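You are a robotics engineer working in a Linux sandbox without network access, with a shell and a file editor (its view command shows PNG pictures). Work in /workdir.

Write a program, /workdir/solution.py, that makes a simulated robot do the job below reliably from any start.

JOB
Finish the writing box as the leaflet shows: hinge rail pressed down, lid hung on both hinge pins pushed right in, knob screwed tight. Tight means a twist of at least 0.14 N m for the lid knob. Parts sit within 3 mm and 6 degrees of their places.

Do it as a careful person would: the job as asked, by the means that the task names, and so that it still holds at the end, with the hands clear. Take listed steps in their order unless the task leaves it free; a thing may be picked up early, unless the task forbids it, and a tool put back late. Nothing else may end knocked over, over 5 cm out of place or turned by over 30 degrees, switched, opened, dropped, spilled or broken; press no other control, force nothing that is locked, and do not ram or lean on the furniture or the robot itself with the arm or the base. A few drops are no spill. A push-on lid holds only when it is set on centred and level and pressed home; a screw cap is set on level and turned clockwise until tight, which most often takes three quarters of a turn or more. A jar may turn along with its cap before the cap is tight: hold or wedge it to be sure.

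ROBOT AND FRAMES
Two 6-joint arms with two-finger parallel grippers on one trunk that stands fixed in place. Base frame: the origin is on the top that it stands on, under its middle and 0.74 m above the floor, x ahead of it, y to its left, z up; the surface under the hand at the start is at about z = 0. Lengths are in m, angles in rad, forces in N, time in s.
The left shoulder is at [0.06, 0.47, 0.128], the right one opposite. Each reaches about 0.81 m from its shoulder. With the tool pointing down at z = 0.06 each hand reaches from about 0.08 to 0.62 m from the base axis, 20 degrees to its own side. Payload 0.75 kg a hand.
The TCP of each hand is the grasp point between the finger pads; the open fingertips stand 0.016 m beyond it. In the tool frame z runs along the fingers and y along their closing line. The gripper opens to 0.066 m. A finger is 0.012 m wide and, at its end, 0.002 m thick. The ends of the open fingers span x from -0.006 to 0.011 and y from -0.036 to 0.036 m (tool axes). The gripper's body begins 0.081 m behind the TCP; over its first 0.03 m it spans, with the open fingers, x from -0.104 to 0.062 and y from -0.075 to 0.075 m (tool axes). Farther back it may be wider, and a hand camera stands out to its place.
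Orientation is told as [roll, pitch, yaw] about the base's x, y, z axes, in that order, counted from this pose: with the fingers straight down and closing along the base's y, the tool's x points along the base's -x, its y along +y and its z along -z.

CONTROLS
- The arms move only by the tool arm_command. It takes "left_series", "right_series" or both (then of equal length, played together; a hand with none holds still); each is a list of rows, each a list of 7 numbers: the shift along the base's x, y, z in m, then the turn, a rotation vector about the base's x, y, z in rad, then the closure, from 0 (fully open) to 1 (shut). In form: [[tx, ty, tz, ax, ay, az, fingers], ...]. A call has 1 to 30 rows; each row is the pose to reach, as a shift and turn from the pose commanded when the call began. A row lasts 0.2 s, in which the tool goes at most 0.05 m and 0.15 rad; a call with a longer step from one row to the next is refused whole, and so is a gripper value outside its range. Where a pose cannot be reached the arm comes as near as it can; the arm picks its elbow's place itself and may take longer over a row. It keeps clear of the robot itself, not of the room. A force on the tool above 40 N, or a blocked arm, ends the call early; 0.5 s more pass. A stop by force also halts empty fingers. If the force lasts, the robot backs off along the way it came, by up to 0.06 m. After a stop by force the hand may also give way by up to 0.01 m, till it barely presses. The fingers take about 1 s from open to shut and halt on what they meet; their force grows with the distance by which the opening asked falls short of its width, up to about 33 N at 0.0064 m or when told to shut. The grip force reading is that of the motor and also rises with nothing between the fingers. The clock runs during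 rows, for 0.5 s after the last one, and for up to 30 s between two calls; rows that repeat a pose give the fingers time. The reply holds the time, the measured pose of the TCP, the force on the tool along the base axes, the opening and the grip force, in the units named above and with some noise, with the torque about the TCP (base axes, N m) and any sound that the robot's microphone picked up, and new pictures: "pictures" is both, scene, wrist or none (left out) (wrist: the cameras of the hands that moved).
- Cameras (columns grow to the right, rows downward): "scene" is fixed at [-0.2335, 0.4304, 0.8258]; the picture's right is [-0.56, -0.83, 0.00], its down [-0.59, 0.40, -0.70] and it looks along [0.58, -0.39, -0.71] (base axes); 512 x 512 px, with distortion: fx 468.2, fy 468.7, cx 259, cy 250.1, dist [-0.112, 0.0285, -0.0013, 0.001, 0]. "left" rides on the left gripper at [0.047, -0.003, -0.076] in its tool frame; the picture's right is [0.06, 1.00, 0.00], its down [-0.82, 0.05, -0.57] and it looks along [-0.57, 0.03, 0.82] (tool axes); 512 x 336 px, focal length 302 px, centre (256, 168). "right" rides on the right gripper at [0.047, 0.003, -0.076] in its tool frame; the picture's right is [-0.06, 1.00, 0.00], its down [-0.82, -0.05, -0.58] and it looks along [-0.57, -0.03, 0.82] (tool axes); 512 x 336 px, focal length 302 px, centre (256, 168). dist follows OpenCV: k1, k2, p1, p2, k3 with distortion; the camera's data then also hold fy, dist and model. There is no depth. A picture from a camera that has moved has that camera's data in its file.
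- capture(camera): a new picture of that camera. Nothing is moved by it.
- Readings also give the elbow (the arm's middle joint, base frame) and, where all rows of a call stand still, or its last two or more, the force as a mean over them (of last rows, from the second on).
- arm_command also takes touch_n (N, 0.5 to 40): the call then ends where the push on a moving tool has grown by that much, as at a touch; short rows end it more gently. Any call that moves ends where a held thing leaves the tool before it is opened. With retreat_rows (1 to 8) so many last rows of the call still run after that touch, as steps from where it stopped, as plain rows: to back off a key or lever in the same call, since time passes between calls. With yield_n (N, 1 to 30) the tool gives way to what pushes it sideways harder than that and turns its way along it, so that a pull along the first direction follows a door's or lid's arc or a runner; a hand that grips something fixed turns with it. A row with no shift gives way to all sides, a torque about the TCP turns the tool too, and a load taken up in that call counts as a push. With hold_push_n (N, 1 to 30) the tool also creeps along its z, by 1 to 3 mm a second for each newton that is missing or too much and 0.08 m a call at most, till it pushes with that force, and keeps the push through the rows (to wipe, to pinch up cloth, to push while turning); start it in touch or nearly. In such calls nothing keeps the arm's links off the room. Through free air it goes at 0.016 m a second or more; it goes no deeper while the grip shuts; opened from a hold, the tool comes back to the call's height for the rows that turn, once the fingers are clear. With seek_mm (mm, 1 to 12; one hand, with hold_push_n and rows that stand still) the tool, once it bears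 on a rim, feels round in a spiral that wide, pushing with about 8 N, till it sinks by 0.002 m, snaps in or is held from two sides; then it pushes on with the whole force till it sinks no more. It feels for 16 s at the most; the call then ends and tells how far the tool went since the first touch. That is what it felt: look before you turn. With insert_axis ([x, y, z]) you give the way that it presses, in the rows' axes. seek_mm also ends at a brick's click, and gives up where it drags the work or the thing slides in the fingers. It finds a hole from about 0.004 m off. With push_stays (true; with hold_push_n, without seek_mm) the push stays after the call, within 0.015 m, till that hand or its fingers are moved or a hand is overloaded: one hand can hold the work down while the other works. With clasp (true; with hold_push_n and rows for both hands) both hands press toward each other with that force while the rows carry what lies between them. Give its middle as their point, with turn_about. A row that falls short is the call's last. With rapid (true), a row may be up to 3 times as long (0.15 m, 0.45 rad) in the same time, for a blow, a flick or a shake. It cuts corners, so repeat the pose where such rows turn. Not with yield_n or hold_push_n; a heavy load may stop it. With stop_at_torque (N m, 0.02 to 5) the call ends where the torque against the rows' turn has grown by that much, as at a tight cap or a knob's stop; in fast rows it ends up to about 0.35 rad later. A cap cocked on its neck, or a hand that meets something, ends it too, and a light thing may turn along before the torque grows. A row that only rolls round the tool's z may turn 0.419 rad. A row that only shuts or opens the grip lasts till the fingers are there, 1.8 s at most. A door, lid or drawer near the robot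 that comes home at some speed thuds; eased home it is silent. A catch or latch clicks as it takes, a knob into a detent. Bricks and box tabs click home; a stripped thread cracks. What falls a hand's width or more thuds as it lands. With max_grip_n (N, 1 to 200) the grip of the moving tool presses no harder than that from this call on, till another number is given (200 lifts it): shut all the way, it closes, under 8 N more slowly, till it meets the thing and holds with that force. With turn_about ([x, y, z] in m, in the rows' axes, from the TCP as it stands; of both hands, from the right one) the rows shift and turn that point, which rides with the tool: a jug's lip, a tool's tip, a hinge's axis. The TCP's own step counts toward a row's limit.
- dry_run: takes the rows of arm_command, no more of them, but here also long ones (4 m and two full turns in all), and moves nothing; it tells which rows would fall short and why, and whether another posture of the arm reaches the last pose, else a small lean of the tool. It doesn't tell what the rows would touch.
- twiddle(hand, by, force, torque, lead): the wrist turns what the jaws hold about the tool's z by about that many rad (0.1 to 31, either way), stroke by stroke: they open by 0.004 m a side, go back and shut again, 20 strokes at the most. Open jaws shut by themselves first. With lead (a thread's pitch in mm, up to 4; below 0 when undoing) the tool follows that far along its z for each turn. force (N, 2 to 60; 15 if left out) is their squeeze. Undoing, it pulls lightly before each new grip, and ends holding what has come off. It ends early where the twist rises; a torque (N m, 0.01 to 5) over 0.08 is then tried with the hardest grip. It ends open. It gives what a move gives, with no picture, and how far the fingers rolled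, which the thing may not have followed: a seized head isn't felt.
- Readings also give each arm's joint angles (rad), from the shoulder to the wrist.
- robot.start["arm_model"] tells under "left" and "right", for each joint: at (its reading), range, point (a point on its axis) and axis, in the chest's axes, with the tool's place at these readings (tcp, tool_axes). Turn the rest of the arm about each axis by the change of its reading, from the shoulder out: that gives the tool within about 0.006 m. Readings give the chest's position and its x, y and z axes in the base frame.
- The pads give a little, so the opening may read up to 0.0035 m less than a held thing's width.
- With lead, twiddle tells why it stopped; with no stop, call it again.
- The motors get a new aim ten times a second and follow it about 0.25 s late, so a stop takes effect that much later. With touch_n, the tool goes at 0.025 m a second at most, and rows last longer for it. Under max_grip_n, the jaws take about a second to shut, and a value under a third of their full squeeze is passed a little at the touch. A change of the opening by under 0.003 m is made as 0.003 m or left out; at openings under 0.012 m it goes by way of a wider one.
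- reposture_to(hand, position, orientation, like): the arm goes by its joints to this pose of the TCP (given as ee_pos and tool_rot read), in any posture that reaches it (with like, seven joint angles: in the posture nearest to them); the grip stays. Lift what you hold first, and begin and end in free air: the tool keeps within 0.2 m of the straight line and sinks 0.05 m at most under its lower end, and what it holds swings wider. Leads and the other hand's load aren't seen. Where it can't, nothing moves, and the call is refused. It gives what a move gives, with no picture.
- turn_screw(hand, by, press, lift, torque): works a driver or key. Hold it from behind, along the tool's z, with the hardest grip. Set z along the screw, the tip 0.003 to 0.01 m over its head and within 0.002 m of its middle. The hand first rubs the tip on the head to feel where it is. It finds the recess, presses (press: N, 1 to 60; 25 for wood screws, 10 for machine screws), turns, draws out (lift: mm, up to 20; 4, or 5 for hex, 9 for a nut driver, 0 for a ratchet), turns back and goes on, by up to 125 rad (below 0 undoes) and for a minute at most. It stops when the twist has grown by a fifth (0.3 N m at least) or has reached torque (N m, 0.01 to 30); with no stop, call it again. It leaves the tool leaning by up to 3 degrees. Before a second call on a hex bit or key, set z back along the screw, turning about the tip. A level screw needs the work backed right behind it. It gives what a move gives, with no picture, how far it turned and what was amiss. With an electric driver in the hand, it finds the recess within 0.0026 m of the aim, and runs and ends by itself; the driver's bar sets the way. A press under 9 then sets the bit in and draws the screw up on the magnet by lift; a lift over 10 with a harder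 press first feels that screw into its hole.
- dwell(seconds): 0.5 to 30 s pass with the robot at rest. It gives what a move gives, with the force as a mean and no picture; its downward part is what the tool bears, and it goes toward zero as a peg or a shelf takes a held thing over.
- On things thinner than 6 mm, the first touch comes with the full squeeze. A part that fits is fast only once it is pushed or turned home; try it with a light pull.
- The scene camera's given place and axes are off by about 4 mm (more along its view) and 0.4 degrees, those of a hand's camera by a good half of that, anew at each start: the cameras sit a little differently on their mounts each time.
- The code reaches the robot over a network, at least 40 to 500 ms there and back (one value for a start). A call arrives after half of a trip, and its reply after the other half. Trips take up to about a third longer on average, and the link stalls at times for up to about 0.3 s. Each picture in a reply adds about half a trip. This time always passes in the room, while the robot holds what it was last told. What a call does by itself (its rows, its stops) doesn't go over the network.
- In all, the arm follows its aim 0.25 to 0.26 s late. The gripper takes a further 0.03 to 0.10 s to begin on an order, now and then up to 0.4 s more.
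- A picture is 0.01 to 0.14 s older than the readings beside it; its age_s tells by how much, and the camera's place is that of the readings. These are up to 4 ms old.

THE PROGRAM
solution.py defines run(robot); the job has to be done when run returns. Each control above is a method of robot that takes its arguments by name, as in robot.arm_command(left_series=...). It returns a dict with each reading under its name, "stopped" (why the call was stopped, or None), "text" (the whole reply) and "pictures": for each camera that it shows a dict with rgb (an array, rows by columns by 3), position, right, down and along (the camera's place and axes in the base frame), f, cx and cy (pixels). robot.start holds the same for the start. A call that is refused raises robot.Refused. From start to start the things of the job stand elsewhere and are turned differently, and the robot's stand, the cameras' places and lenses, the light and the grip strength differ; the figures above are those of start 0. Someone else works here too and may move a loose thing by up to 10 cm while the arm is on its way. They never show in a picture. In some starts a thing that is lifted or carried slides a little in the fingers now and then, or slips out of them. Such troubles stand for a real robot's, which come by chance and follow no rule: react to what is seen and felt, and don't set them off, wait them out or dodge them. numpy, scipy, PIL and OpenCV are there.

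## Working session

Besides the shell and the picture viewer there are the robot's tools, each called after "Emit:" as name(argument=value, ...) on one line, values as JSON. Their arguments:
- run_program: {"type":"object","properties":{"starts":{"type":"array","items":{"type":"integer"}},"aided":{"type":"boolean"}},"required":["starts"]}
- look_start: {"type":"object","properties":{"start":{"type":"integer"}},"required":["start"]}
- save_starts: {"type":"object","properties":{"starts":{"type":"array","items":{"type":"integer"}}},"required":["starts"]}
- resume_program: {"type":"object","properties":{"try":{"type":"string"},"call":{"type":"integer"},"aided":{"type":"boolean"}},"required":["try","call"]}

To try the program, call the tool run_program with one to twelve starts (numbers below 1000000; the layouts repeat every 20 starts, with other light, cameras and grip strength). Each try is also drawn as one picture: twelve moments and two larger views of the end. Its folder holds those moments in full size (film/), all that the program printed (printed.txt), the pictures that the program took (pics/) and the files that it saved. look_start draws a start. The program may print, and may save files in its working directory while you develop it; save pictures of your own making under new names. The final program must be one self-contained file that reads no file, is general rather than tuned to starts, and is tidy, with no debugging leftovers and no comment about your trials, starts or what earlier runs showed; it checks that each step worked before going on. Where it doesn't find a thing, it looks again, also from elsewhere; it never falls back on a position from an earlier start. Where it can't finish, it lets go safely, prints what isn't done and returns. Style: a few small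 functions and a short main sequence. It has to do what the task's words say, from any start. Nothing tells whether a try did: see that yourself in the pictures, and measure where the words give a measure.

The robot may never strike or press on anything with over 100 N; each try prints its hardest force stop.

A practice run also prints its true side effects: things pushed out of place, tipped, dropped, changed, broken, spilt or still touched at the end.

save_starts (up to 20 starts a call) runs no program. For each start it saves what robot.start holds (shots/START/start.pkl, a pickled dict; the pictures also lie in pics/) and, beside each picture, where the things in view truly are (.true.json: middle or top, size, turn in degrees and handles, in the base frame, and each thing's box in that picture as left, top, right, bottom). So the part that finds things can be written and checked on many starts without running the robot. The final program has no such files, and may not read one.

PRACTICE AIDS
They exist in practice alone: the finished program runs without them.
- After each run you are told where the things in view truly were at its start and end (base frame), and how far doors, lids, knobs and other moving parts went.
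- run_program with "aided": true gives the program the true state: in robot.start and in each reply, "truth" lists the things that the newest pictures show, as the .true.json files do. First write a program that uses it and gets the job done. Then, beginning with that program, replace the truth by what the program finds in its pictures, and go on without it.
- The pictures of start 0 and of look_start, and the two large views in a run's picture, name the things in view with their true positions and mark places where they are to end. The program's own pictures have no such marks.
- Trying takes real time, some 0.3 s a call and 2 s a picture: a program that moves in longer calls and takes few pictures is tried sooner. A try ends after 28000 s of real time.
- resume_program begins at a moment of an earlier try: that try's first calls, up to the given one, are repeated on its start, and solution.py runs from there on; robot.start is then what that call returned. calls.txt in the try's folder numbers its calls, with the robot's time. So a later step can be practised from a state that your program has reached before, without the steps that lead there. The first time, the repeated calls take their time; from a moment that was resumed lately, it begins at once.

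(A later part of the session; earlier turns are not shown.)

```bash
cd /workdir && cat src/00_head.py src/10_solid.py src/20_model.py src/25_parts.py
```

```text
"""Assembles the writing box: partition, hinge rail, lid, hinge pins, knob and pen rest.

Everything is located by fitting the edges of 3-D models to the pictures. Lengths are in
millimetres; "the board's frame" has its origin on the table under the middle of the parts board.
"""
from dataclasses import dataclass

import cv2
import numpy as np
from scipy.ndimage import distance_transform_edt, maximum_filter1d
from scipy.spatial import ConvexHull
from scipy.spatial.transform import Rotation

DEG = np.pi / 180


# ---------------------------------------------------------------- poses

def pose(xyz=(0, 0, 0), turn=(0, 0, 0)):
    """4 x 4 pose from a shift and a rotation vector."""
    matrix = np.eye(4)
    matrix[:3, :3] = Rotation.from_rotvec(turn).as_matrix()
    matrix[:3, 3] = xyz
    return matrix


def shift(x=0.0, y=0.0, z=0.0):
    return pose((x, y, z))


def spin(axis, degrees):
    return pose(turn=np.eye(3)["xyz".index(axis)] * degrees * DEG)


def inv(matrix):
    return np.linalg.inv(matrix)


def six(matrix):
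    """Shift and rotation vector of a pose."""
    return np.r_[matrix[:3, 3], Rotation.from_matrix(matrix[:3, :3]).as_rotvec()]


def between(start, end):
    """Shift and turn from one pose to another, along the axes that both are given in."""
    return np.r_[end[:3, 3] - start[:3, 3], Rotation.from_matrix(end[:3, :3] @ start[:3, :3].T).as_rotvec()]


def moved(start, step):
    """The inverse of between()."""
    end = pose(turn=step[3:]) @ start
    end[:3, 3] = start[:3, 3] + step[:3]
    return end


def apply(matrix, points):
    return np.asarray(points, float) @ matrix[:3, :3].T + matrix[:3, 3]


def unit(vectors):
    return vectors / (np.linalg.norm(vectors, axis=-1, keepdims=True) + 1e-12)


def spread(mm, degrees, placed=np.eye(4)):
    """Covariance along a pose's own axes, from standard deviations (one number, or one for each axis of its parent)."""
    turn = np.kron(np.eye(2), placed[:3, :3])
    return turn.T @ np.diag(np.r_[np.broadcast_to(mm, 3), np.broadcast_to(degrees, 3) * DEG] ** 2) @ turn


DOWN = np.diag([-1.0, 1, -1, 1])


def hand_at(xyz, yaw=0.0, lean=0.0):
    """A hand's pose: at yaw 0 its camera faces along x; leaning points the fingers that way."""
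    return shift(*xyz) @ spin("z", yaw) @ spin("y", -lean) @ DOWN


def pads_at(xyz, yaw, lean):
    """The pose of a hand that holds a point near the ends of its pads."""
    return hand_at(xyz, yaw, lean) @ shift(-2.5, 0, -10)


def tips_at(xyz, yaw, lean):
    """The pose of a hand whose fingertips reach down to a point."""
    return shift(z=5 * abs(np.sin(lean * DEG))) @ hand_at(xyz, yaw, lean) @ shift(-3.1, 0, -15.6)


def eye_at(target, yaw, dip, distance):
    """The pose of a hand whose camera looks at a point, dip degrees downward."""
    return hand_at(target, yaw, 55 - dip) @ shift(0.57 * distance - 47, 0, 76 - 0.82 * distance)


# ---------------------------------------------------------------- shapes

COLOURS = {"table": (105, 135, 155), "board": (98, 70, 62), "wood": (235, 185, 115), "pine": (250, 220, 160),
           "grey": (150, 150, 132), "steel": (185, 182, 178), "brass": (215, 165, 60), "yellow": (245, 205, 70),
           "red": (160, 82, 50), "hole": (50, 36, 28), "finger": (42, 39, 37), "unknown": (1, 1, 1)}
MATERIALS = list(COLOURS)
PALETTE = np.array(list(COLOURS.values()), float)
UNKNOWN, BRASS = MATERIALS.index("unknown"), MATERIALS.index("brass")


class Solid:
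    """The convex hull of some points, with its faces and its edges."""

    def __init__(self, points, material):
        self.points = points = np.array(points, float)
        self.material = MATERIALS.index(material)
        hull = ConvexHull(points)
        self.planes = hull.equations[np.unique(hull.equations.round(4) + 0.0, axis=0, return_index=True)[1]]
        self.centre = (points.min(0) + points.max(0)) / 2
        self.radius = np.linalg.norm(points - self.centre, axis=1).max()
        normals = hull.equations[:, :3]
        self.edges = [(*points[np.delete(hull.simplices[face], corner)], normals[face], normals[other])
                      for face, others in enumerate(hull.neighbors) for corner, other in enumerate(others)
                      if face < other and normals[face] @ normals[other] < 0.9995]


def block(material, xs, ys, zs):
    return Solid([(x, y, z) for x in xs for y in ys for z in zs], material)


def lathe(material, axis, centre, profile, sides=24):
    """A turned solid; the profile lists (place along the axis, radius)."""
    angles = np.arange(sides) * 2 * np.pi / sides
    rings = [(r * np.cos(a), r * np.sin(a), along) for along, r in profile for a in angles]
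    return Solid(np.roll(rings, "zxy".index(axis), axis=1) + centre, material)


def rod(material, axis, centre, ends, radius, sides=24):
    return lathe(material, axis, centre, [(end, radius) for end in ends], sides)


class Shape:
    """Some solids, with points strewn along their edges."""

    def __init__(self, solids, spacing=1.0):
        self.solids = solids
        self.centres = np.array([solid.centre for solid in solids])
        self.radii = np.array([solid.radius for solid in solids])
        rows = []
        for index, solid in enumerate(solids):
            for a, b, first, second in solid.edges:
                length = np.linalg.norm(b - a)
                count = int(np.ceil(length / spacing))
                line = len(rows) if length > 3 else -1 - index
                rows += [np.r_[a + (b - a) * (k + 0.5) / count, (b - a) / count, first, second, line, index]
                         for k in range(count)]
        rows = np.array(rows).reshape(-1, 14)
        self.points, self.steps, self.first, self.second = np.split(rows[:, :12], 4, axis=1)
        self.line, self.solid = rows[:, 12:].T.astype(int)
        self.sharp = (self.first * self.second).sum(1) < 0.6
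        self.corners = np.vstack([solid.points for solid in solids])
        self.probes = np.vstack([self.corners, self.points[::3]])
        self.middle, self.size = (self.corners.min(0) + self.corners.max(0)) / 2, np.ptp(self.corners, axis=0).max()

    def distance(self, points, limit=30.0):
        """About how far the nearest of some points is from the shape, up to a limit; below zero if inside."""
        points = points[((points > self.corners.min(0) - limit) & (points < self.corners.max(0) + limit)).all(1)]
        for solid in self.solids:
            near = points[((points - solid.centre) ** 2).sum(1) < (solid.radius + max(limit, 0)) ** 2]
            limit = (near @ solid.planes[:, :3].T + solid.planes[:, 3]).max(1).min(initial=limit)
        return limit

    def outline(self, eye):
        """Indices of the edge points that face an eye or lie on the silhouette that it sees."""
        sight = eye - self.points
        first, second = (sight * self.first).sum(1) > 0, (sight * self.second).sum(1) > 0
        return np.flatnonzero((first != second) | (first & second & self.sharp))

    def cast(self, eye, rays):
        """Distance, material and normal where each unit ray first meets the shape."""
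        distance, material, normal = np.full(len(rays), np.inf), np.zeros(len(rays), int), np.zeros((len(rays), 3))
        offsets = self.centres - eye
        along = offsets @ rays.T
        near = (offsets ** 2).sum(1)[:, None] - along ** 2 < self.radii[:, None] ** 2
        for solid, chosen in zip(self.solids, near):
            chosen = np.flatnonzero(chosen)
            if len(chosen):
                slope = rays[chosen] @ solid.planes[:, :3].T + 1e-12
                reach = -(solid.planes[:, :3] @ eye + solid.planes[:, 3]) / slope
                entries = np.where(slope < 0, reach, -np.inf)
                face, entry = entries.argmax(1), entries.max(1)
                hit = (entry > 0) & (entry < np.where(slope > 0, reach, np.inf).min(1)) & (entry < distance[chosen])
                distance[chosen[hit]], material[chosen[hit]] = entry[hit], solid.material
                normal[chosen[hit]] = solid.planes[face[hit], :3]
        return distance, material, normal


class Frame:
    """A pose within a parent frame, its uncertainty along its own axes, and the shape that it carries."""

    def __init__(self, name, parent, placed, shape=None, cov=None):
        self.name, self.parent, self.pose, self.shape, self.cov = name, parent, placed, shape, cov

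    def chain(self):
        return [self] + (self.parent.chain() if self.parent else [])

    def world(self):
        return self.parent.world() @ self.pose if self.parent else self.pose

    def attach(self, parent):
        """Changes the parent without moving."""
        self.parent, self.pose = parent, inv(parent.world()) @ self.world()

    def gap(self, other):
        """About how far apart two frames' shapes are."""
        relative = inv(other.world()) @ self.world()
        return min(other.shape.distance(apply(relative, self.shape.probes)), self.shape.distance(apply(inv(relative), other.shape.probes)))


# ---------------------------------------------------------------- the things, each in its own frame

SIDES = (-1, 1)
BOARD_TOP, BOX_TOP, PLATE, HINGE_HEIGHT = 15.0, 65.0, 9.0, 14.5
HINGE = shift(-21.8, 0, BOX_TOP)  # where the rail and the lid meet, in the box's frame


def bench_shape():
    """Table, board, the box's stops and the holders of the loose parts."""
    table = block("table", (-600, 600), (-900, 900), (-20, 0))
    table.edges = []
    holders = [((x - 9, x + 9), (173, 215), 31) for x in (30.2, 90.2)]
    for k in SIDES:
        holders += [((-63, -27), (95.5 * k, 107.8 * k), 20.8), ((70.3, 110.2), (302.6 + 17.6 * k, 302.6 + 27.5 * k), 22.8),
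                    ((58.2, 106), (39 * k - 250, 51 * k - 250), 27), ((-75, -15), (39 * k - 250, 51 * k - 250), 35)]
        holders += [((x + 3 * k, x + 9 * k), (173, 215), 34.8) for x in (30.2, 90.2)]
        for j in SIDES:
            holders += [((60.5 * j - 45, 72.8 * j - 45), (52 * k, 82 * k), 20.8),
                        ((21 * j - 65, 39 * j - 65), (290.2 + 3.6 * k, 290.2 + 16 * k), 32.8)]
    return Shape([table, block("board", (-160, 160), (-360, 360), (0, BOARD_TOP))]
                 + [block("grey", xs, ys, (BOARD_TOP, top)) for xs, ys, top in holders], 1.5)


def leaflet_shape():
    """The room that the leaflet's stand may take behind the board."""
    return Shape([Solid([(x, y, z) for x, z in ((170, 0), (260, 270), (400, 270), (400, 0)) for y in (-350, 250)], "unknown")], 10)


def box_shape():
    """The box, in the board's frame."""
    walls = (BOARD_TOP, BOX_TOP)
    solids = [block("wood", (-105, 15), (-95, 95), (BOARD_TOP, 21))]
    for k in SIDES:
        solids += [block("wood", (-105, 15), (83 * k, 95 * k), walls), block("wood", (52 * k - 45, 60 * k - 45), (-95, 95), walls),
                   block("wood", (48 * k - 45, 60 * k - 45), (-95, 26.7), walls),
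                   block("wood", (48 * k - 45, 60 * k - 45), (33.3, 95), walls),
                   block("hole", (48.3 * k - 45, 52 * k - 45), (26.7, 33.3), (24, 64.7)),
                   lathe("wood", "z", (-2.2, 89 * k, 0), [(BOX_TOP, 2.3), (72, 2.3), (73, 1.8)])]
    return Shape(solids, 1.5)


def hinge_solids(side, spans):
    """Knuckles on both halves of the hinge line, with their leaves on the given side of it."""
    axis, solids = (0, 0, HINGE_HEIGHT), []
    for k in SIDES:
        solids.append(block("steel", (5.5 * side, 16 * side), (45.2 * k, 95 * k), (PLATE, PLATE + 1.1)))
        for a, b in spans:
            solids += [rod("steel", "y", axis, (a * k, b * k), 4.5), rod("hole", "y", axis, ((a - 0.05) * k, (b + 0.05) * k), 2.5)]
    return solids


def rail_shape():
    solids = [block("pine", (0.6, 36.5), (-95, 95), (0, PLATE))] + hinge_solids(1, [(45.3, 60.8), (79.3, 94.7)])
    for k in SIDES:
        solids += [rod("hole", "z", (19.6, 89 * k, 0), (1, PLATE + 0.05), 2.6),
                   lathe("wood", "z", (23.4, 26 * k, 0), [(PLATE, 2.3), (15, 2.3), (16, 1.8)])]
    return Shape(solids)


def lid_shape():
    apron = [(-91, PLATE), (-84, PLATE), (-84, 0), (-94.9, -17.3), (-87.3, -17.3)]
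    return Shape([block("pine", (-84, -0.6), (-95, 95), (0, PLATE)), Solid([(x, 95 * k, z) for x, z in apron for k in SIDES], "pine"),
                  rod("steel", "z", (-49.4, 0, 0), (PLATE, 19.5), 2)] + hinge_solids(-1, [(62, 78)]))


def partition_shape():
    return Shape([block("wood", (-51.5, 51.5), (-3, 3), (0, 42))])


def pin_shape():
    return Shape([lathe("brass", "y", (0, 0, 0), [(-49.2, 0.5), (-44.4, 2.3), (0, 2.3)]),
                  lathe("brass", "y", (0, 0, 0), [(0, 4.9), (11.4, 4.9), (14.6, 2.1)])], 0.7)


def knob_shape():
    return Shape([lathe("yellow", "z", (0, 0, 0), profile) for profile in (
        [(0, 8.2), (2.7, 8.2), (4.7, 6.7)], [(2.9, 6.7), (12.3, 6.7)], [(11.3, 8.9), (13.6, 13), (20.8, 13), (23, 11), (24, 7.2)])])


def rest_shape():
    return Shape([block("red", (-10, 10), (-40, 40), (0, 10))] + [block("red", (5 * k, 10 * k), (-40, 40), (0, 15)) for k in SIDES])


def finger_shape(side):
    """One finger of a shut gripper, and the room that its slide takes."""
    finger = [(x, y, 15.3) for x in (8.15, -1.9) for y in (0, 1.5)] + [(x, y, -62) for x in (23.7, -29.6) for y in (7.7, 35.4)]
    slide = [(x, y, z) for x, z in ((19, -41), (27, -46), (31, -55), (31, -80), (0, -80), (0, -41)) for y in (6, 36)]
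    return Shape([Solid(np.array(finger) * (1, side, 1), "finger"), Solid(np.array(slide) * (1, side, 1), "unknown")])


def hand_shape():
    """The room that the gripper's body, its bracket and the wrist take."""
    return Shape([block("unknown", *spans) for spans in (
        ((-34, 34), (-78, 78), (-112, -81)), ((-120, 0), (-28, 28), (-145, -92)), ((-35, 35), (-35, 35), (-240, -110)),
        ((30, 64), (-14, 14), (-92, -62)))], 4)


# ---------------------------------------------------------------- the parts: where they go and how they are handled

@dataclass(eq=False)
class Part(Frame):
    name: str
    shape: Shape
    side: int  # 1 if the left hand fits it, -1 if the right one
    seat: np.ndarray  # its place in the box's frame
    way: list  # shifts from the seat that lead it in
    marks: list  # points of it that have to be aligned
    tolerance: float  # how exactly, at the start of the way
    width: float  # between the fingers
    grasps: list  # poses of the hand in its frame, the best first
    post: np.ndarray  # pose in the box's frame from which the other hand watches
    rests: list  # the ways in which it can lie, as (axis, degrees)
    pinches: list  # where else it can be held: point, closing line and width
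    twins: list  # turns after which it looks the same
    pose = parent = cov = None  # until it is found
    plan = origin = None  # the grasps in which it is and will be held, and where it was taken from

    def lose(self):
        """Keeps the last known pose as a hint of where to look."""
        self.pose, self.parent = self.world(), None

    def centre(self):
        return apply(self.world(), self.shape.middle)


def upward(*heights):
    return [(0, 0, z) for z in heights]


def all_round(axis, step):
    return [spin(axis, degrees) for degrees in range(0, 360, step)]


def flips(middle):
    """Half turns about the three axes through a point."""
    return [shift(*middle) @ spin(axis, 180) @ inv(shift(*middle)) for axis in "zxy"]


def make_pin(name, side):
    return Part(name, pin_shape(), side, HINGE @ spin("z", 90 - 90 * side) @ shift(0, 94.7, HINGE_HEIGHT),
                way=[(0, y * side, 0) for y in (52, 46, 41, 35, 29, 23, 17, 12, 8, 4, 1, -2)],
                marks=[(0, -49, 0), (0, -20, 0)], tolerance=0.6, width=9.8,
                grasps=[pads_at((0, 8.5, 0), -90, 26)] + [tips_at((0, 8, -4.2), -90, lean) for lean in (20, 10, 30)],
                post=eye_at((-22, 115 * side, 80), 45 * side, 32, 200), rests=[("x", 3.3)],
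                pinches=[((0, 6, 0), "x", 9.8), ((0, -25, 0), "x", 4.6)], twins=all_round("y", 6))


def make_parts():
    partition = Part("partition", partition_shape(), 1, shift(-45, 30, 21), way=upward(46, 41, 36, 30, 22, 14, 7, 1, -5),
                     marks=[(-51, 0, 0), (51, 0, 0)], tolerance=0.4, width=6,
                     grasps=[hand_at((x, 0, 34), 0, lean) for lean in (0, 15, -15) for x in (-25, 0)],
                     post=eye_at((-45, 30, 65), 90, 30, 260), rests=[("x", 0), ("x", 90)],
                     pinches=[((x, 0, 21), "z", 42) for x in (0, 12, 24)] + [((x, 0, 33), "y", 6) for x in (0, 25, 43)],
                     twins=[np.eye(4)] + flips((0, 0, 21)))
    rail = Part("hinge rail", rail_shape(), -1, HINGE, way=upward(11, 6, 3, 0, -3, -6),
                marks=[(19.6, -89, 0), (19.6, 89, 0)], tolerance=0.45, width=36,
                grasps=[hand_at((18.5, 0, 18), yaw, lean) for yaw, lean in ((90, 25), (90, 12), (90, 0), (-90, -20), (-90, -8))],
                post=eye_at((-10, 70, 70), -90, 35, 230), rests=[("y", 0), ("y", 165), ("y", 90)],
                pinches=[pinch for y in (0, 38, -38) for pinch in (((18.5, y, 4.5), "x", 36), ((8, y, 4.5), "z", 9), ((29, y, 4.5), "z", 9))],
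                twins=[np.eye(4)])
    lid = Part("lid", lid_shape(), -1, HINGE, way=[(-11, 0, 4)] + [(x, 0, -2) for x in (-11, -7, -3, 0, 1.5)],
               marks=[(0, -70, 0), (0, 70, 0)], tolerance=0.6, width=4.5,
               grasps=[pads_at((-49.4, 0, 16), 60 + turn, lean) for turn in (0, 20, -20, 40, 60, -40, 80, -60, 100, 120, -80, 140)
                       for lean in (12, 0, -12)],
               post=eye_at((-30, 70, 75), -90, 40, 230), rests=[("y", 0), ("y", 11), ("y", 180)],
               pinches=[((x, y, 4.5), "z", 9) for x, y in ((-45, 83), (-45, -83), (-12, 0))] + [((-89.5, 0, -9), "x", 8)]
               + [((-49.4, 0, 14), axis, 4.5) for axis in "xy"],
               twins=[np.eye(4)])
    knob = Part("knob", knob_shape(), 1, HINGE @ shift(-49.4, 0, PLATE), way=upward(14, 9, 5, 2, -1, -3),
                marks=[(0, 0, 0), (0, 0, 24)], tolerance=0.5, width=25.5,
                grasps=[hand_at((0, 0, 22), yaw, lean) for lean in (10, 20, 30, 40, 50) for yaw in (-70, -90)],
                post=eye_at((-71, 0, 85), 70, 20, 270), rests=[("x", 0), ("x", 180), ("x", 72)],
                pinches=[((0, 0, 17), "y", 25.5), ((0, 0, 2), "y", 16)], twins=all_round("z", 15))
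    rest = Part("pen rest", rest_shape(), 1, HINGE @ shift(23.4, 0, PLATE), way=upward(10, 5, 2, -1, -4, -7),
                marks=[(0, -26, 0), (0, 26, 0)], tolerance=0.45, width=20,
                grasps=[tips_at((0, 0, 1.5), -90, lean) for lean in (20, 30, 10)],
                post=eye_at((2, 0, 80), 55, 22, 270), rests=[("y", 0), ("y", 90), ("y", 180)],
                pinches=[((0, y, 7.5), axis, width) for y in (0, 28) for axis, width in (("x", 20), ("z", 15))], twins=all_round("z", 180))
    return [partition, rail, lid, make_pin("left pin", 1), make_pin("right pin", -1), knob, rest]
```

```bash
cd /workdir && cat src/30_vision.py src/40_arm.py
```

```text
# ---------------------------------------------------------------- fitting shapes to pictures

def features(rgb):
    """Two hues and a brightness, little changed by shade."""
    logs = np.log(np.maximum(rgb, 0) + 14.0)
    return logs @ np.array([[2.0, 0, 0.2], [-2.0, 2.0, 0.3], [0, -2.0, 0.1]], np.float32)


class View:
    """A picture and the frame of the camera that took it (x right, y down, z along)."""

    def __init__(self, frame, picture):
        self.frame, self.hands = frame, []
        self.rgb = cv2.GaussianBlur(picture["rgb"].astype(np.float32), (0, 0), 0.6)
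        self.focal = np.array([picture["f"], picture.get("fy", picture["f"])])
        self.centre = np.array([picture["cx"], picture["cy"]]) - 0.5
        self.dist = np.array(picture.get("dist", np.zeros(5)), float)
        self.size = np.array(self.rgb.shape[1::-1])

    def distort(self, xy):
        if not self.dist.any():
            return xy
        k1, k2, p1, p2, k3 = self.dist
        x, y = xy[..., 0], xy[..., 1]
        r2 = x * x + y * y
        bulge = 1 + np.minimum(r2, 1) * (k1 + np.minimum(r2, 1) * (k2 + np.minimum(r2, 1) * k3))
        return np.stack([x * bulge + 2 * p1 * x * y + p2 * (r2 + 2 * x * x),
                         y * bulge + 2 * p2 * x * y + p1 * (r2 + 2 * y * y)], -1)

    def pixels(self, points, placed=np.eye(4)):
        local = apply(inv(self.frame.world()) @ placed, points)
        return self.distort(local[..., :2] / np.maximum(local[..., 2:], 1.0)) * self.focal + self.centre

    def rays(self, pixels):
        wanted = xy = (np.asarray(pixels, float) - self.centre) / self.focal
        for _ in range(4):
            xy = xy + wanted - self.distort(xy)
        return unit(np.c_[xy, np.ones(len(xy))]) @ self.frame.world()[:3, :3].T

    def eye(self):
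        return self.frame.world()[:3, 3]

    def on_level(self, pixels, z):
        """Where the rays through some pixels meet a horizontal plane."""
        rays = self.rays(pixels)
        return self.eye() + rays * (z - self.eye()[2]) / np.minimum(rays[:, 2:], -1e-3)

    def inside(self, pixels, margin=4):
        return ((pixels > margin) & (pixels < self.size - 1 - margin)).all(-1)

    def sample(self, pixels):
        pixels = pixels.astype(np.float32)
        return cv2.remap(self.rgb, pixels[..., 0], pixels[..., 1], cv2.INTER_CUBIC, borderMode=cv2.BORDER_REPLICATE)


def cast(bodies, eye, rays):
    """Distance, material and normal where each ray first meets one of the bodies."""
    distance, material, normal = np.full(len(rays), np.inf), np.full(len(rays), UNKNOWN), np.zeros((len(rays), 3))
    for body in bodies:
        placed = body.world()
        far, kind, facing = body.shape.cast(apply(inv(placed), eye), rays @ placed[:3, :3])
        hit = far < distance
        distance[hit], material[hit], normal[hit] = far[hit], kind[hit], facing[hit] @ placed[:3, :3].T
    return distance, material, normal


class Edges:
    """The edge points of some bodies that should show in a view, and the contrast expected across them."""

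    def __init__(self, view, bodies, wanted, gap=3.0):
        self.view = view
        columns = zip(*(self.strew(body, bodies.index(body), gap) for body in wanted))
        self.owner, self.index, self.line, self.points, self.pixels, self.normal = map(np.concatenate, columns)
        offsets = np.array([0, -2.2, -0.8, 0.8, 2.2])[:, None, None]
        rays = view.rays((self.pixels + offsets * self.normal).reshape(-1, 2))
        distance, material, facing = (a.reshape(5, len(self.pixels), *a.shape[1:]) for a in cast(bodies + view.hands, view.eye(), rays))
        shaded = distance > distance[2:4].min(0) + 4
        colour = features(PALETTE[material] * (0.7 + 0.3 * facing[..., 2:]) * (1 - 0.22 * shaded[..., None]))
        self.contrast = colour[3] - colour[2]
        self.glint = (material[3] == BRASS).astype(int) - (material[2] == BRASS)
        depth = np.linalg.norm(self.points - view.eye(), axis=1)
        keep = ((distance[0] > depth - 0.4) & (distance.min(0) > 0.85 * depth) & (material[1:] != UNKNOWN).all(0)
                & (material[1] == material[2]) & (material[3] == material[4])
                & (np.linalg.norm(self.contrast, axis=1) > 0.1) & ((material[2] != BRASS) | (material[3] != BRASS)))
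        for name in ("owner", "index", "line", "points", "pixels", "normal", "contrast", "glint"):
            setattr(self, name, getattr(self, name)[keep])
        _, group, counts = np.unique(self.owner * 1000003 + self.line, return_inverse=True, return_counts=True)
        self.weight = 1 / (2 + counts[group] * gap / 15)

    def strew(self, body, owner, gap):
        """Edge points of one body, about gap pixels apart."""
        view, shape, placed = self.view, body.shape, body.world()
        index = shape.outline(apply(inv(placed), view.eye()))
        pixels = view.pixels(shape.points[index], placed)
        index, pixels = index[view.inside(pixels)], pixels[view.inside(pixels)]
        along = view.pixels(shape.points[index] + shape.steps[index], placed) - pixels
        passed = np.cumsum(np.minimum(np.linalg.norm(along, axis=1) / gap, 1)).astype(int)
        keep = np.diff(passed, prepend=0) > 0
        index, normal = index[keep], unit(along[keep])[:, ::-1] * (-1, 1)
        return np.full(len(index), owner), index, shape.line[index], apply(placed, shape.points[index]), pixels[keep], normal

    def measure(self, reach, count=5):
        """The likeliest places of each edge along its normal, up to reach pixels off, and their strengths."""
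        stride = 0.5 if reach < 8 else 1.0
        steps = np.arange(-reach - 2, reach + 2.1, stride)
        line = self.pixels[:, None] + steps[:, None] * self.normal[:, None]
        tangent = (self.normal[:, ::-1] * (1, -1))[:, None]
        rgb = np.mean([self.view.sample(line + side * tangent) for side in (-1.5, 0, 1.5)], axis=0)
        slope = np.linalg.norm(np.gradient(rgb, stride, axis=1), axis=2)
        colour, near = features(rgb), int(2.5 / stride)
        padded = np.pad(colour, ((0, 0), (near, near), (0, 0)), "edge")
        agrees = np.max([(unit(change) * unit(self.contrast)[:, None]).sum(2) * 1.6
                         for change in (np.gradient(colour, axis=1), padded[:, 2 * near:] - padded[:, :-2 * near])], axis=0)
        brighter = self.glint[:, None] * np.gradient(rgb[..., :2].sum(2), axis=1) > 0
        agrees = np.maximum(agrees.clip(0, 1), brighter) * slope / (maximum_filter1d(slope, 2 * near + 1) + 1e-6)
        relative = slope / (0.05 * rgb.mean(2) + 4)
        before, peak, after = slope[:, :-2], slope[:, 1:-1], slope[:, 2:]
        strength = (agrees * relative ** 2 / (relative ** 2 + 1))[:, 1:-1] * (peak > before) * (peak >= after)
        strength *= self.view.inside(line[:, 1:-1], 1.5)
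        place = steps[1:-1] + stride * 0.5 * (after - before) / np.maximum(2 * peak - before - after, 1e-6)
        best = np.argsort(-strength * np.exp(-0.5 * (steps[1:-1] / (reach + 2)) ** 2), axis=1)[:, :count]
        self.strength = np.take_along_axis(strength, best, 1)
        self.place = np.where(self.strength > 0, np.take_along_axis(place, best, 1), 1e3)

    def jacobian(self, bodies, free):
        """How far each edge point moves along its normal as the free frames move."""
        camera = self.view.frame.world()
        local = apply(inv(camera), self.points)
        scaled = self.normal * self.view.focal / local[:, 2:]
        pull = np.c_[scaled, -(scaled * local[:, :2]).sum(1) / local[:, 2]] @ camera[:3, :3].T
        blocks = []
        for frame in free:
            placed = frame.world()
            sign = np.array([frame in body.chain() for body in bodies], int) - (frame in self.view.frame.chain())
            twist = np.cross(self.points - placed[:3, 3], pull)
            blocks.append(np.c_[pull @ placed[:3, :3], twist @ placed[:3, :3]] * sign[self.owner, None])
        return np.hstack(blocks)


def match(place, strength, moves, sigma):
    """How well each candidate place agrees with the edge points after they have moved."""
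    return strength * np.exp(-0.5 * ((place - moves[..., None]) / sigma) ** 2)


def anneal(jacobian, place, strength, weight, mean, cov, rng):
    """Searches a wide prior for the step that puts most edge points on edges."""
    chosen = rng.permutation(len(place))[:350]
    jacobian, place, strength = (a[chosen].astype(np.float32) for a in (jacobian, place, strength))
    weight = np.sqrt(weight[chosen]) * np.sqrt(len(weight) / len(chosen))
    root, information = np.linalg.cholesky(cov), inv(cov)
    wide = np.sqrt(np.median(((jacobian @ root) ** 2).sum(1)))
    steps = mean[None]
    for scale in (1.2, 0.6, 0.35, 0.2, 0.1):
        tries = steps[rng.integers(len(steps), size=600)] + scale * rng.normal(size=(600, len(mean))) @ root.T
        steps = np.vstack([steps, tries])
        fits = match(place, strength, (steps @ jacobian.T).astype(np.float32), max(1.5, 0.35 * scale * wide)).max(2) @ weight
        steps = steps[np.argsort(0.5 * (((steps - mean) @ information) * (steps - mean)).sum(1) - fits)[:15]]
    return steps[0]


def settle(jacobian, place, strength, weight, mean, cov, step, sigmas):
    """Refines a step by robust least squares; returns it with its covariance."""
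    information = inv(cov)
    for sigma in sigmas:
        odds = match(place, strength, jacobian @ step, sigma)
        total = odds.sum(1) + 1e-9
        trust = weight * total / (total + 0.15) * np.minimum(total, 1) ** 0.5 / (0.5 * sigma) ** 2
        normal = jacobian.T @ (jacobian * trust[:, None]) + information
        step = np.linalg.solve(normal, jacobian.T @ (trust * (odds * place).sum(1) / total) + information @ mean)
    return step, inv(normal)


def fit(views, bodies, free, wanted=None, rounds=3, seed=0):
    """Moves the free frames until the wanted bodies' edges lie on the pictures' edges.

    Returns, for each view and wanted body, how many of its edge points were found and looked for.
    """
    wanted = wanted or bodies
    rng = np.random.default_rng(seed)
    priors = [frame.pose for frame in free]
    cov = np.zeros((6 * len(free), 6 * len(free)))
    for k, frame in enumerate(free):
        cov[6 * k:6 * k + 6, 6 * k:6 * k + 6] = frame.cov
    doubt, tally = cov, {}
    for stage in range(rounds):
        seen = [edges for edges in (Edges(view, bodies, wanted) for view in views) if len(edges.pixels)]
        if not seen:
            return {}
        jacobian = np.vstack([edges.jacobian(bodies, free) for edges in seen])
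        wide = np.sqrt(np.percentile(((jacobian @ doubt) * jacobian).sum(1), 90))
        for edges in seen:
            edges.measure(int(np.clip(3 * wide, 3 if stage == rounds - 1 else 7, 60)))
        found = [np.concatenate([getattr(edges, name) for edges in seen]) for name in ("place", "strength", "weight")]
        mean = np.concatenate([six(inv(frame.pose) @ prior) for frame, prior in zip(free, priors)])
        step = anneal(jacobian, *found, mean, cov, rng) if stage == 0 and wide > 2.5 else np.zeros(len(mean))
        sigmas = np.geomspace(*((4, 1.5), (2.5, 0.9), (1.2, 0.7))[min(stage, 1) + (stage == rounds - 1)], 8)
        step, posterior = settle(jacobian, *found, mean, cov, step, sigmas)
        doubt = posterior + 0.02 * cov
        for frame, part in zip(free, step.reshape(-1, 6)):
            frame.pose = frame.pose @ pose(part[:3], part[3:])
    for k, frame in enumerate(free):
        frame.cov = posterior[6 * k:6 * k + 6, 6 * k:6 * k + 6]
    agreement = np.minimum(2 * match(*found[:2], jacobian @ step, 1.2).max(1), 1)
    for edges, good in zip(seen, np.split(agreement, np.cumsum([len(edges.pixels) for edges in seen]))):
        for owner in np.unique(edges.owner):
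            tally[edges.view, bodies[owner]] = np.array([good[edges.owner == owner].sum(), (edges.owner == owner).sum()])
    return tally




# ---------------------------------------------------------------- the arms

JOINTS = [0, 1, 3, 4, 5, 6]
MARGINS = np.array([0.1, 0.08, 0.5, 1.4, 0.08, 0.25])  # kept from the ends of the joints' ranges
WIDE = 66.0
STIFFNESS = np.array([110, 330, 330, 50, 130, 30]) * 1000.0  # N mm for each rad


class Trouble(Exception):
    """A step did not go as it should."""


def camera_pose(picture):
    placed = shift(*np.array(picture["position"]) * 1000)
    placed[:3, :3] = Rotation.from_matrix(np.array([picture[axis] for axis in ("right", "down", "along")]).T).as_matrix()
    return placed


def line(start, end, pace):
    """Poses from start to end, pace millimetres (or as many times 3 mrad) apart."""
    step = between(start, end)
    count = int(np.ceil(max(np.linalg.norm(step[:3]), np.linalg.norm(step[3:]) / 0.003, 1e-6) / pace))
    return [moved(start, step * k / count) for k in range(1, count + 1)]


class Arm:
    """One arm with its hand, its camera, and what has been learnt about its joints."""

    def __init__(self, cell, side, sign):
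        self.cell, self.side, self.sign = cell, side, sign
        start = cell.robot.start
        model, chest = start["arm_model"][side], np.array(start["chest position"])
        self.zero, self.limits = np.array(model["at"])[JOINTS], np.array(model["range"])[JOINTS]
        self.pivots, self.axes = (np.array(model["point"])[JOINTS] + chest) * 1000, unit(np.array(model["axis"])[JOINTS])
        self.tool = shift(*(model["tcp"] + chest) * 1000)
        self.tool[:3, :3] = Rotation.from_matrix(np.array(model["tool_axes"]).T).as_matrix()
        self.drag = np.array([(0, play) for play in (4, 11, 6, 3, 3, 2.5)]) / 1000  # each joint's sag and play
        self.drag_cov = np.tile(np.diag([0.006, 0.003]) ** 2, (6, 1, 1))
        self.hand = Frame(side + " hand", None, np.eye(4), hand_shape(), spread(10, 3.5))
        self.fingers = [Frame("finger", self.hand, np.eye(4), finger_shape(k)) for k in SIDES]
        self.joints, self.closure = self.zero, 0.0
        self.forget()
        self.read(start)
        self.aim = self.reading
        self.camera = Frame(side, self.hand, inv(self.reading) @ camera_pose(start["pictures"][side]), cov=spread(2, 0.2))

    @property
    def other(self):
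        return self.cell.arm(-self.sign)

    def forward(self, joints):
        """The tool's pose and its Jacobian."""
        placed, pivots, axes = np.eye(4), [], []
        turns = Rotation.from_rotvec(self.axes * (joints - self.zero)[:, None]).as_matrix()
        for pivot, axis, turn in zip(self.pivots, self.axes, turns):
            pivots.append(apply(placed, pivot))
            axes.append(placed[:3, :3] @ axis)
            placed = placed @ np.block([[turn, (pivot - turn @ pivot)[:, None]], [0, 0, 0, 1]])
        placed = placed @ self.tool
        return placed, np.c_[np.cross(axes, placed[:3, 3] - pivots), axes].T

    def inverse(self, target, joints):
        for _ in range(30):
            placed, jacobian = self.forward(joints)
            step = np.linalg.solve(jacobian, between(placed, target))
            joints = joints + step / max(1, np.abs(step).max() / 0.3)
            if np.abs(step).max() < 1e-4:
                break
        return joints

    def solve(self, target):
        """The joint angles for a pose with the elbow up and the wrist unwound, or None if it is out of reach."""
        out = target[:3, 3] - 200 * target[:3, 2] - self.pivots[0]
        if np.hypot(*out[:2]) < 90 or np.linalg.norm(out) > 640:
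            return None
        seed = np.array([-np.arctan2(out[1], out[0]), 0.2, 1.4, 0, 1.54, 0])
        seed[5] = between(self.forward(seed)[0], target)[5]
        joints = self.inverse(target, seed)
        joints[5] = (joints[5] + np.pi) % (2 * np.pi) - np.pi
        inside = (joints > self.limits[:, 0] + MARGINS).all() and (joints < self.limits[:, 1] - MARGINS).all()
        return joints if inside and np.abs(between(self.forward(joints)[0], target)).max() < 0.01 else None

    def read(self, reply):
        """Takes in a reply's readings; the farther the joints went, the less sure the hand's true pose."""
        value = {key[len(self.side) + 1:]: np.array(item) for key, item in reply.items() if key.startswith(self.side + "_")}
        self.reading = shift(*value["ee_pos"] * 1000) @ pose(turn=Rotation.from_euler("xyz", value["tool_rot"]).as_rotvec()) @ DOWN
        joints = self.inverse(self.reading, value["joint angles"][JOINTS])
        travel, self.joints = np.linalg.norm(joints - self.joints), joints
        self.residue, self.roamed = self.offset + (self.residue - self.offset) * np.exp(-travel ** 2), self.roamed + travel
        self.hand.pose = moved(self.forward(joints + self.bias)[0], self.residue)
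        self.hand.cov = self.hand.cov + spread(3.5, 1.2) * min(travel, 1.0) ** 1.5 + spread(0.15, 0.05)
        self.drag_cov += np.diag([0.005 ** 2, 0.001 ** 2]) * min(travel, 1.0) + np.diag([0.0004, 0.0001]) ** 2
        self.opening, self.force = 1000 * float(value["opening"]), value.get("mean force", value["ft_force"])
        for finger, k in zip(self.fingers, SIDES):
            finger.pose = shift(y=k * self.opening / 2)

    def forget(self):
        """Knows nothing of the errors of the readings: each joint's bias, the stand's offset, and a residue that holds near by."""
        self.bias, self.offset, self.residue, self.roamed = np.zeros(6), np.zeros(6), np.zeros(6), 1.0
        self.error_cov = np.diag(np.r_[np.repeat((1, 3), 3) * DEG, np.repeat((5, 0.1 * DEG), 3)] ** 2)

    def rebias(self):
        """Learns about those errors from the hand's fitted pose."""
        placed, jacobian = self.forward(self.joints + self.bias)
        rows = np.c_[jacobian, np.eye(6)]
        gain = self.error_cov @ rows.T @ inv(rows @ self.error_cov @ rows.T + spread(2, 0.3) / np.clip(self.roamed, 0.02, 1))
        step = gain @ between(moved(placed, self.offset), self.hand.pose)
        self.bias, self.offset, self.error_cov = self.bias + step[:6], self.offset + step[6:], self.error_cov - gain @ rows @ self.error_cov
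        self.residue, self.roamed = between(self.forward(self.joints + self.bias)[0], self.hand.pose), 0.0

    def send(self, aims, **options):
        """Commands some poses (as the readings give them) in turn; returns why the arm stopped, if it did."""
        for first in range(0, len(aims), 30):
            rows = [np.r_[between(self.aim, aim) / (1000, 1000, 1000, 1, 1, 1), self.closure].tolist() for aim in aims[first:first + 30]]
            reply = self.cell.call("arm_command", **{self.side + "_series": rows}, **options)
            self.aim = self.reading if reply["stopped"] else aims[first:first + 30][-1]
            if reply["stopped"]:
                return reply["stopped"]
            if "out of reach" in reply["text"]:
                self.aim = self.forward(self.joints - self.drag[:, 0])[0]
                return "out of reach"

    def glide(self, *waypoints, pace=30, free=True):
        """Takes the hand through the waypoints on straight lines, each joint's aim leading it by its friction."""
        path, last = [self.joints], self.hand.pose
        for waypoint in waypoints:
            for placed in line(last, waypoint, pace):
                path.append(self.inverse(moved(placed, -self.residue), path[-1] + self.bias) - self.bias)
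            last = waypoint
        sag, play = self.drag.T
        ways = np.clip(np.diff(path, axis=0) / 0.0005, -1, 1)
        aims = [path[0] + ways[0] * play, *(path[1:] + ways * play)] + [path[-1] + ways[-1] * play] * 2 + [path[-1]]
        aims = [self.forward(aim - sag)[0] for aim in aims]
        stopped = self.send(line(self.aim, aims[0], 40) + aims[1:])
        if stopped:
            raise Trouble(f"the {self.side} arm stopped: {stopped}")
        if free and np.linalg.norm(self.force) > 15 and np.linalg.norm(between(self.hand.pose, last)[:3]) > 7:
            raise Trouble(f"the {self.side} hand has met something")
        if free:
            self.learn(ways[-1], self.joints - path[-1])

    def learn(self, ways, errors):
        """Updates each joint's sag and play from how far it came to rest from its goal."""
        for j, (way, error) in enumerate(zip(ways, errors)):
            if abs(way) > 0.9:
                row = np.array([1, -way])
                gain = self.drag_cov[j] @ row / (row @ self.drag_cov[j] @ row + 0.002 ** 2)
                self.drag[j] += gain * error
                self.drag_cov[j] -= np.outer(gain, row @ self.drag_cov[j])
        self.drag[:, 1] = np.clip(self.drag[:, 1], 0.001, 0.04)

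    def go(self, *waypoints, within=3.0, pace=30, points=((0, 0, 0), (60, 0, 0), (0, 60, 0))):
        """Glides, then corrects until some points of the hand rest within so many millimetres of their goal."""
        self.glide(*waypoints, pace=pace)
        for attempt in range(12):
            errors = (apply(self.hand.pose, points) - apply(waypoints[-1], points)) * (1, 1, 0.7)
            if np.linalg.norm(errors, axis=1).max() < within * (1 + attempt / 15):
                break
            self.glide(waypoints[-1], pace=pace)

    def travel(self, target, level=135, within=3.0):
        """Goes up to a level, across with the wrist turning the way that it can, and down to a pose."""
        start, end = (shift(z=max(level - placed[2, 3], 0)) @ placed for placed in (self.hand.pose, target))
        joints = self.solve(target)
        if joints is None:
            raise Trouble(f"the {self.side} arm cannot reach where it has to")
        middle = self.forward((self.joints + joints) / 2)[0]
        middle[:3, 3] = (start[:3, 3] + end[:3, 3]) / 2
        if np.linalg.norm(between(start, end)[:3]) > 120:
            self.glide(start, middle, pace=35)
            self.go(end, target, within=within, pace=35)
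        else:
            self.go(start, middle, end, target, within=within, pace=35)

    def push(self, force, point=(0, 0, 0), rows=4):
        """Leans on what the hand touches, with a force (N, base axes) at one of its points."""
        placed, jacobian = self.forward(self.joints + self.bias)
        bend = jacobian.T @ np.r_[force, np.cross(placed[:3, :3] @ point, force)] / STIFFNESS
        sag, play = self.drag.T
        aim = self.forward(self.joints + bend + np.clip(bend / 0.002, -1, 1) * play - sag)[0]
        return self.send(line(self.aim, aim, 4) + [aim] * rows)

    def relax(self):
        """Stops leaning on anything."""
        self.send(line(self.aim, self.forward(self.joints - self.drag[:, 0])[0], 8))

    def twiddle(self, **options):
        """Turns what is between the fingers; tells whether the twist stopped it."""
        reply = self.cell.call("twiddle", hand=self.side, **options)
        self.aim, self.closure = self.forward(self.joints - self.drag[:, 0])[0], 1 - min(self.opening / WIDE, 1)
        return "twist" in (reply["stopped"] or "")

    def grip(self, opening, **options):
        self.closure = 1 - opening / WIDE
        self.send([self.aim] * 3, **options)
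```

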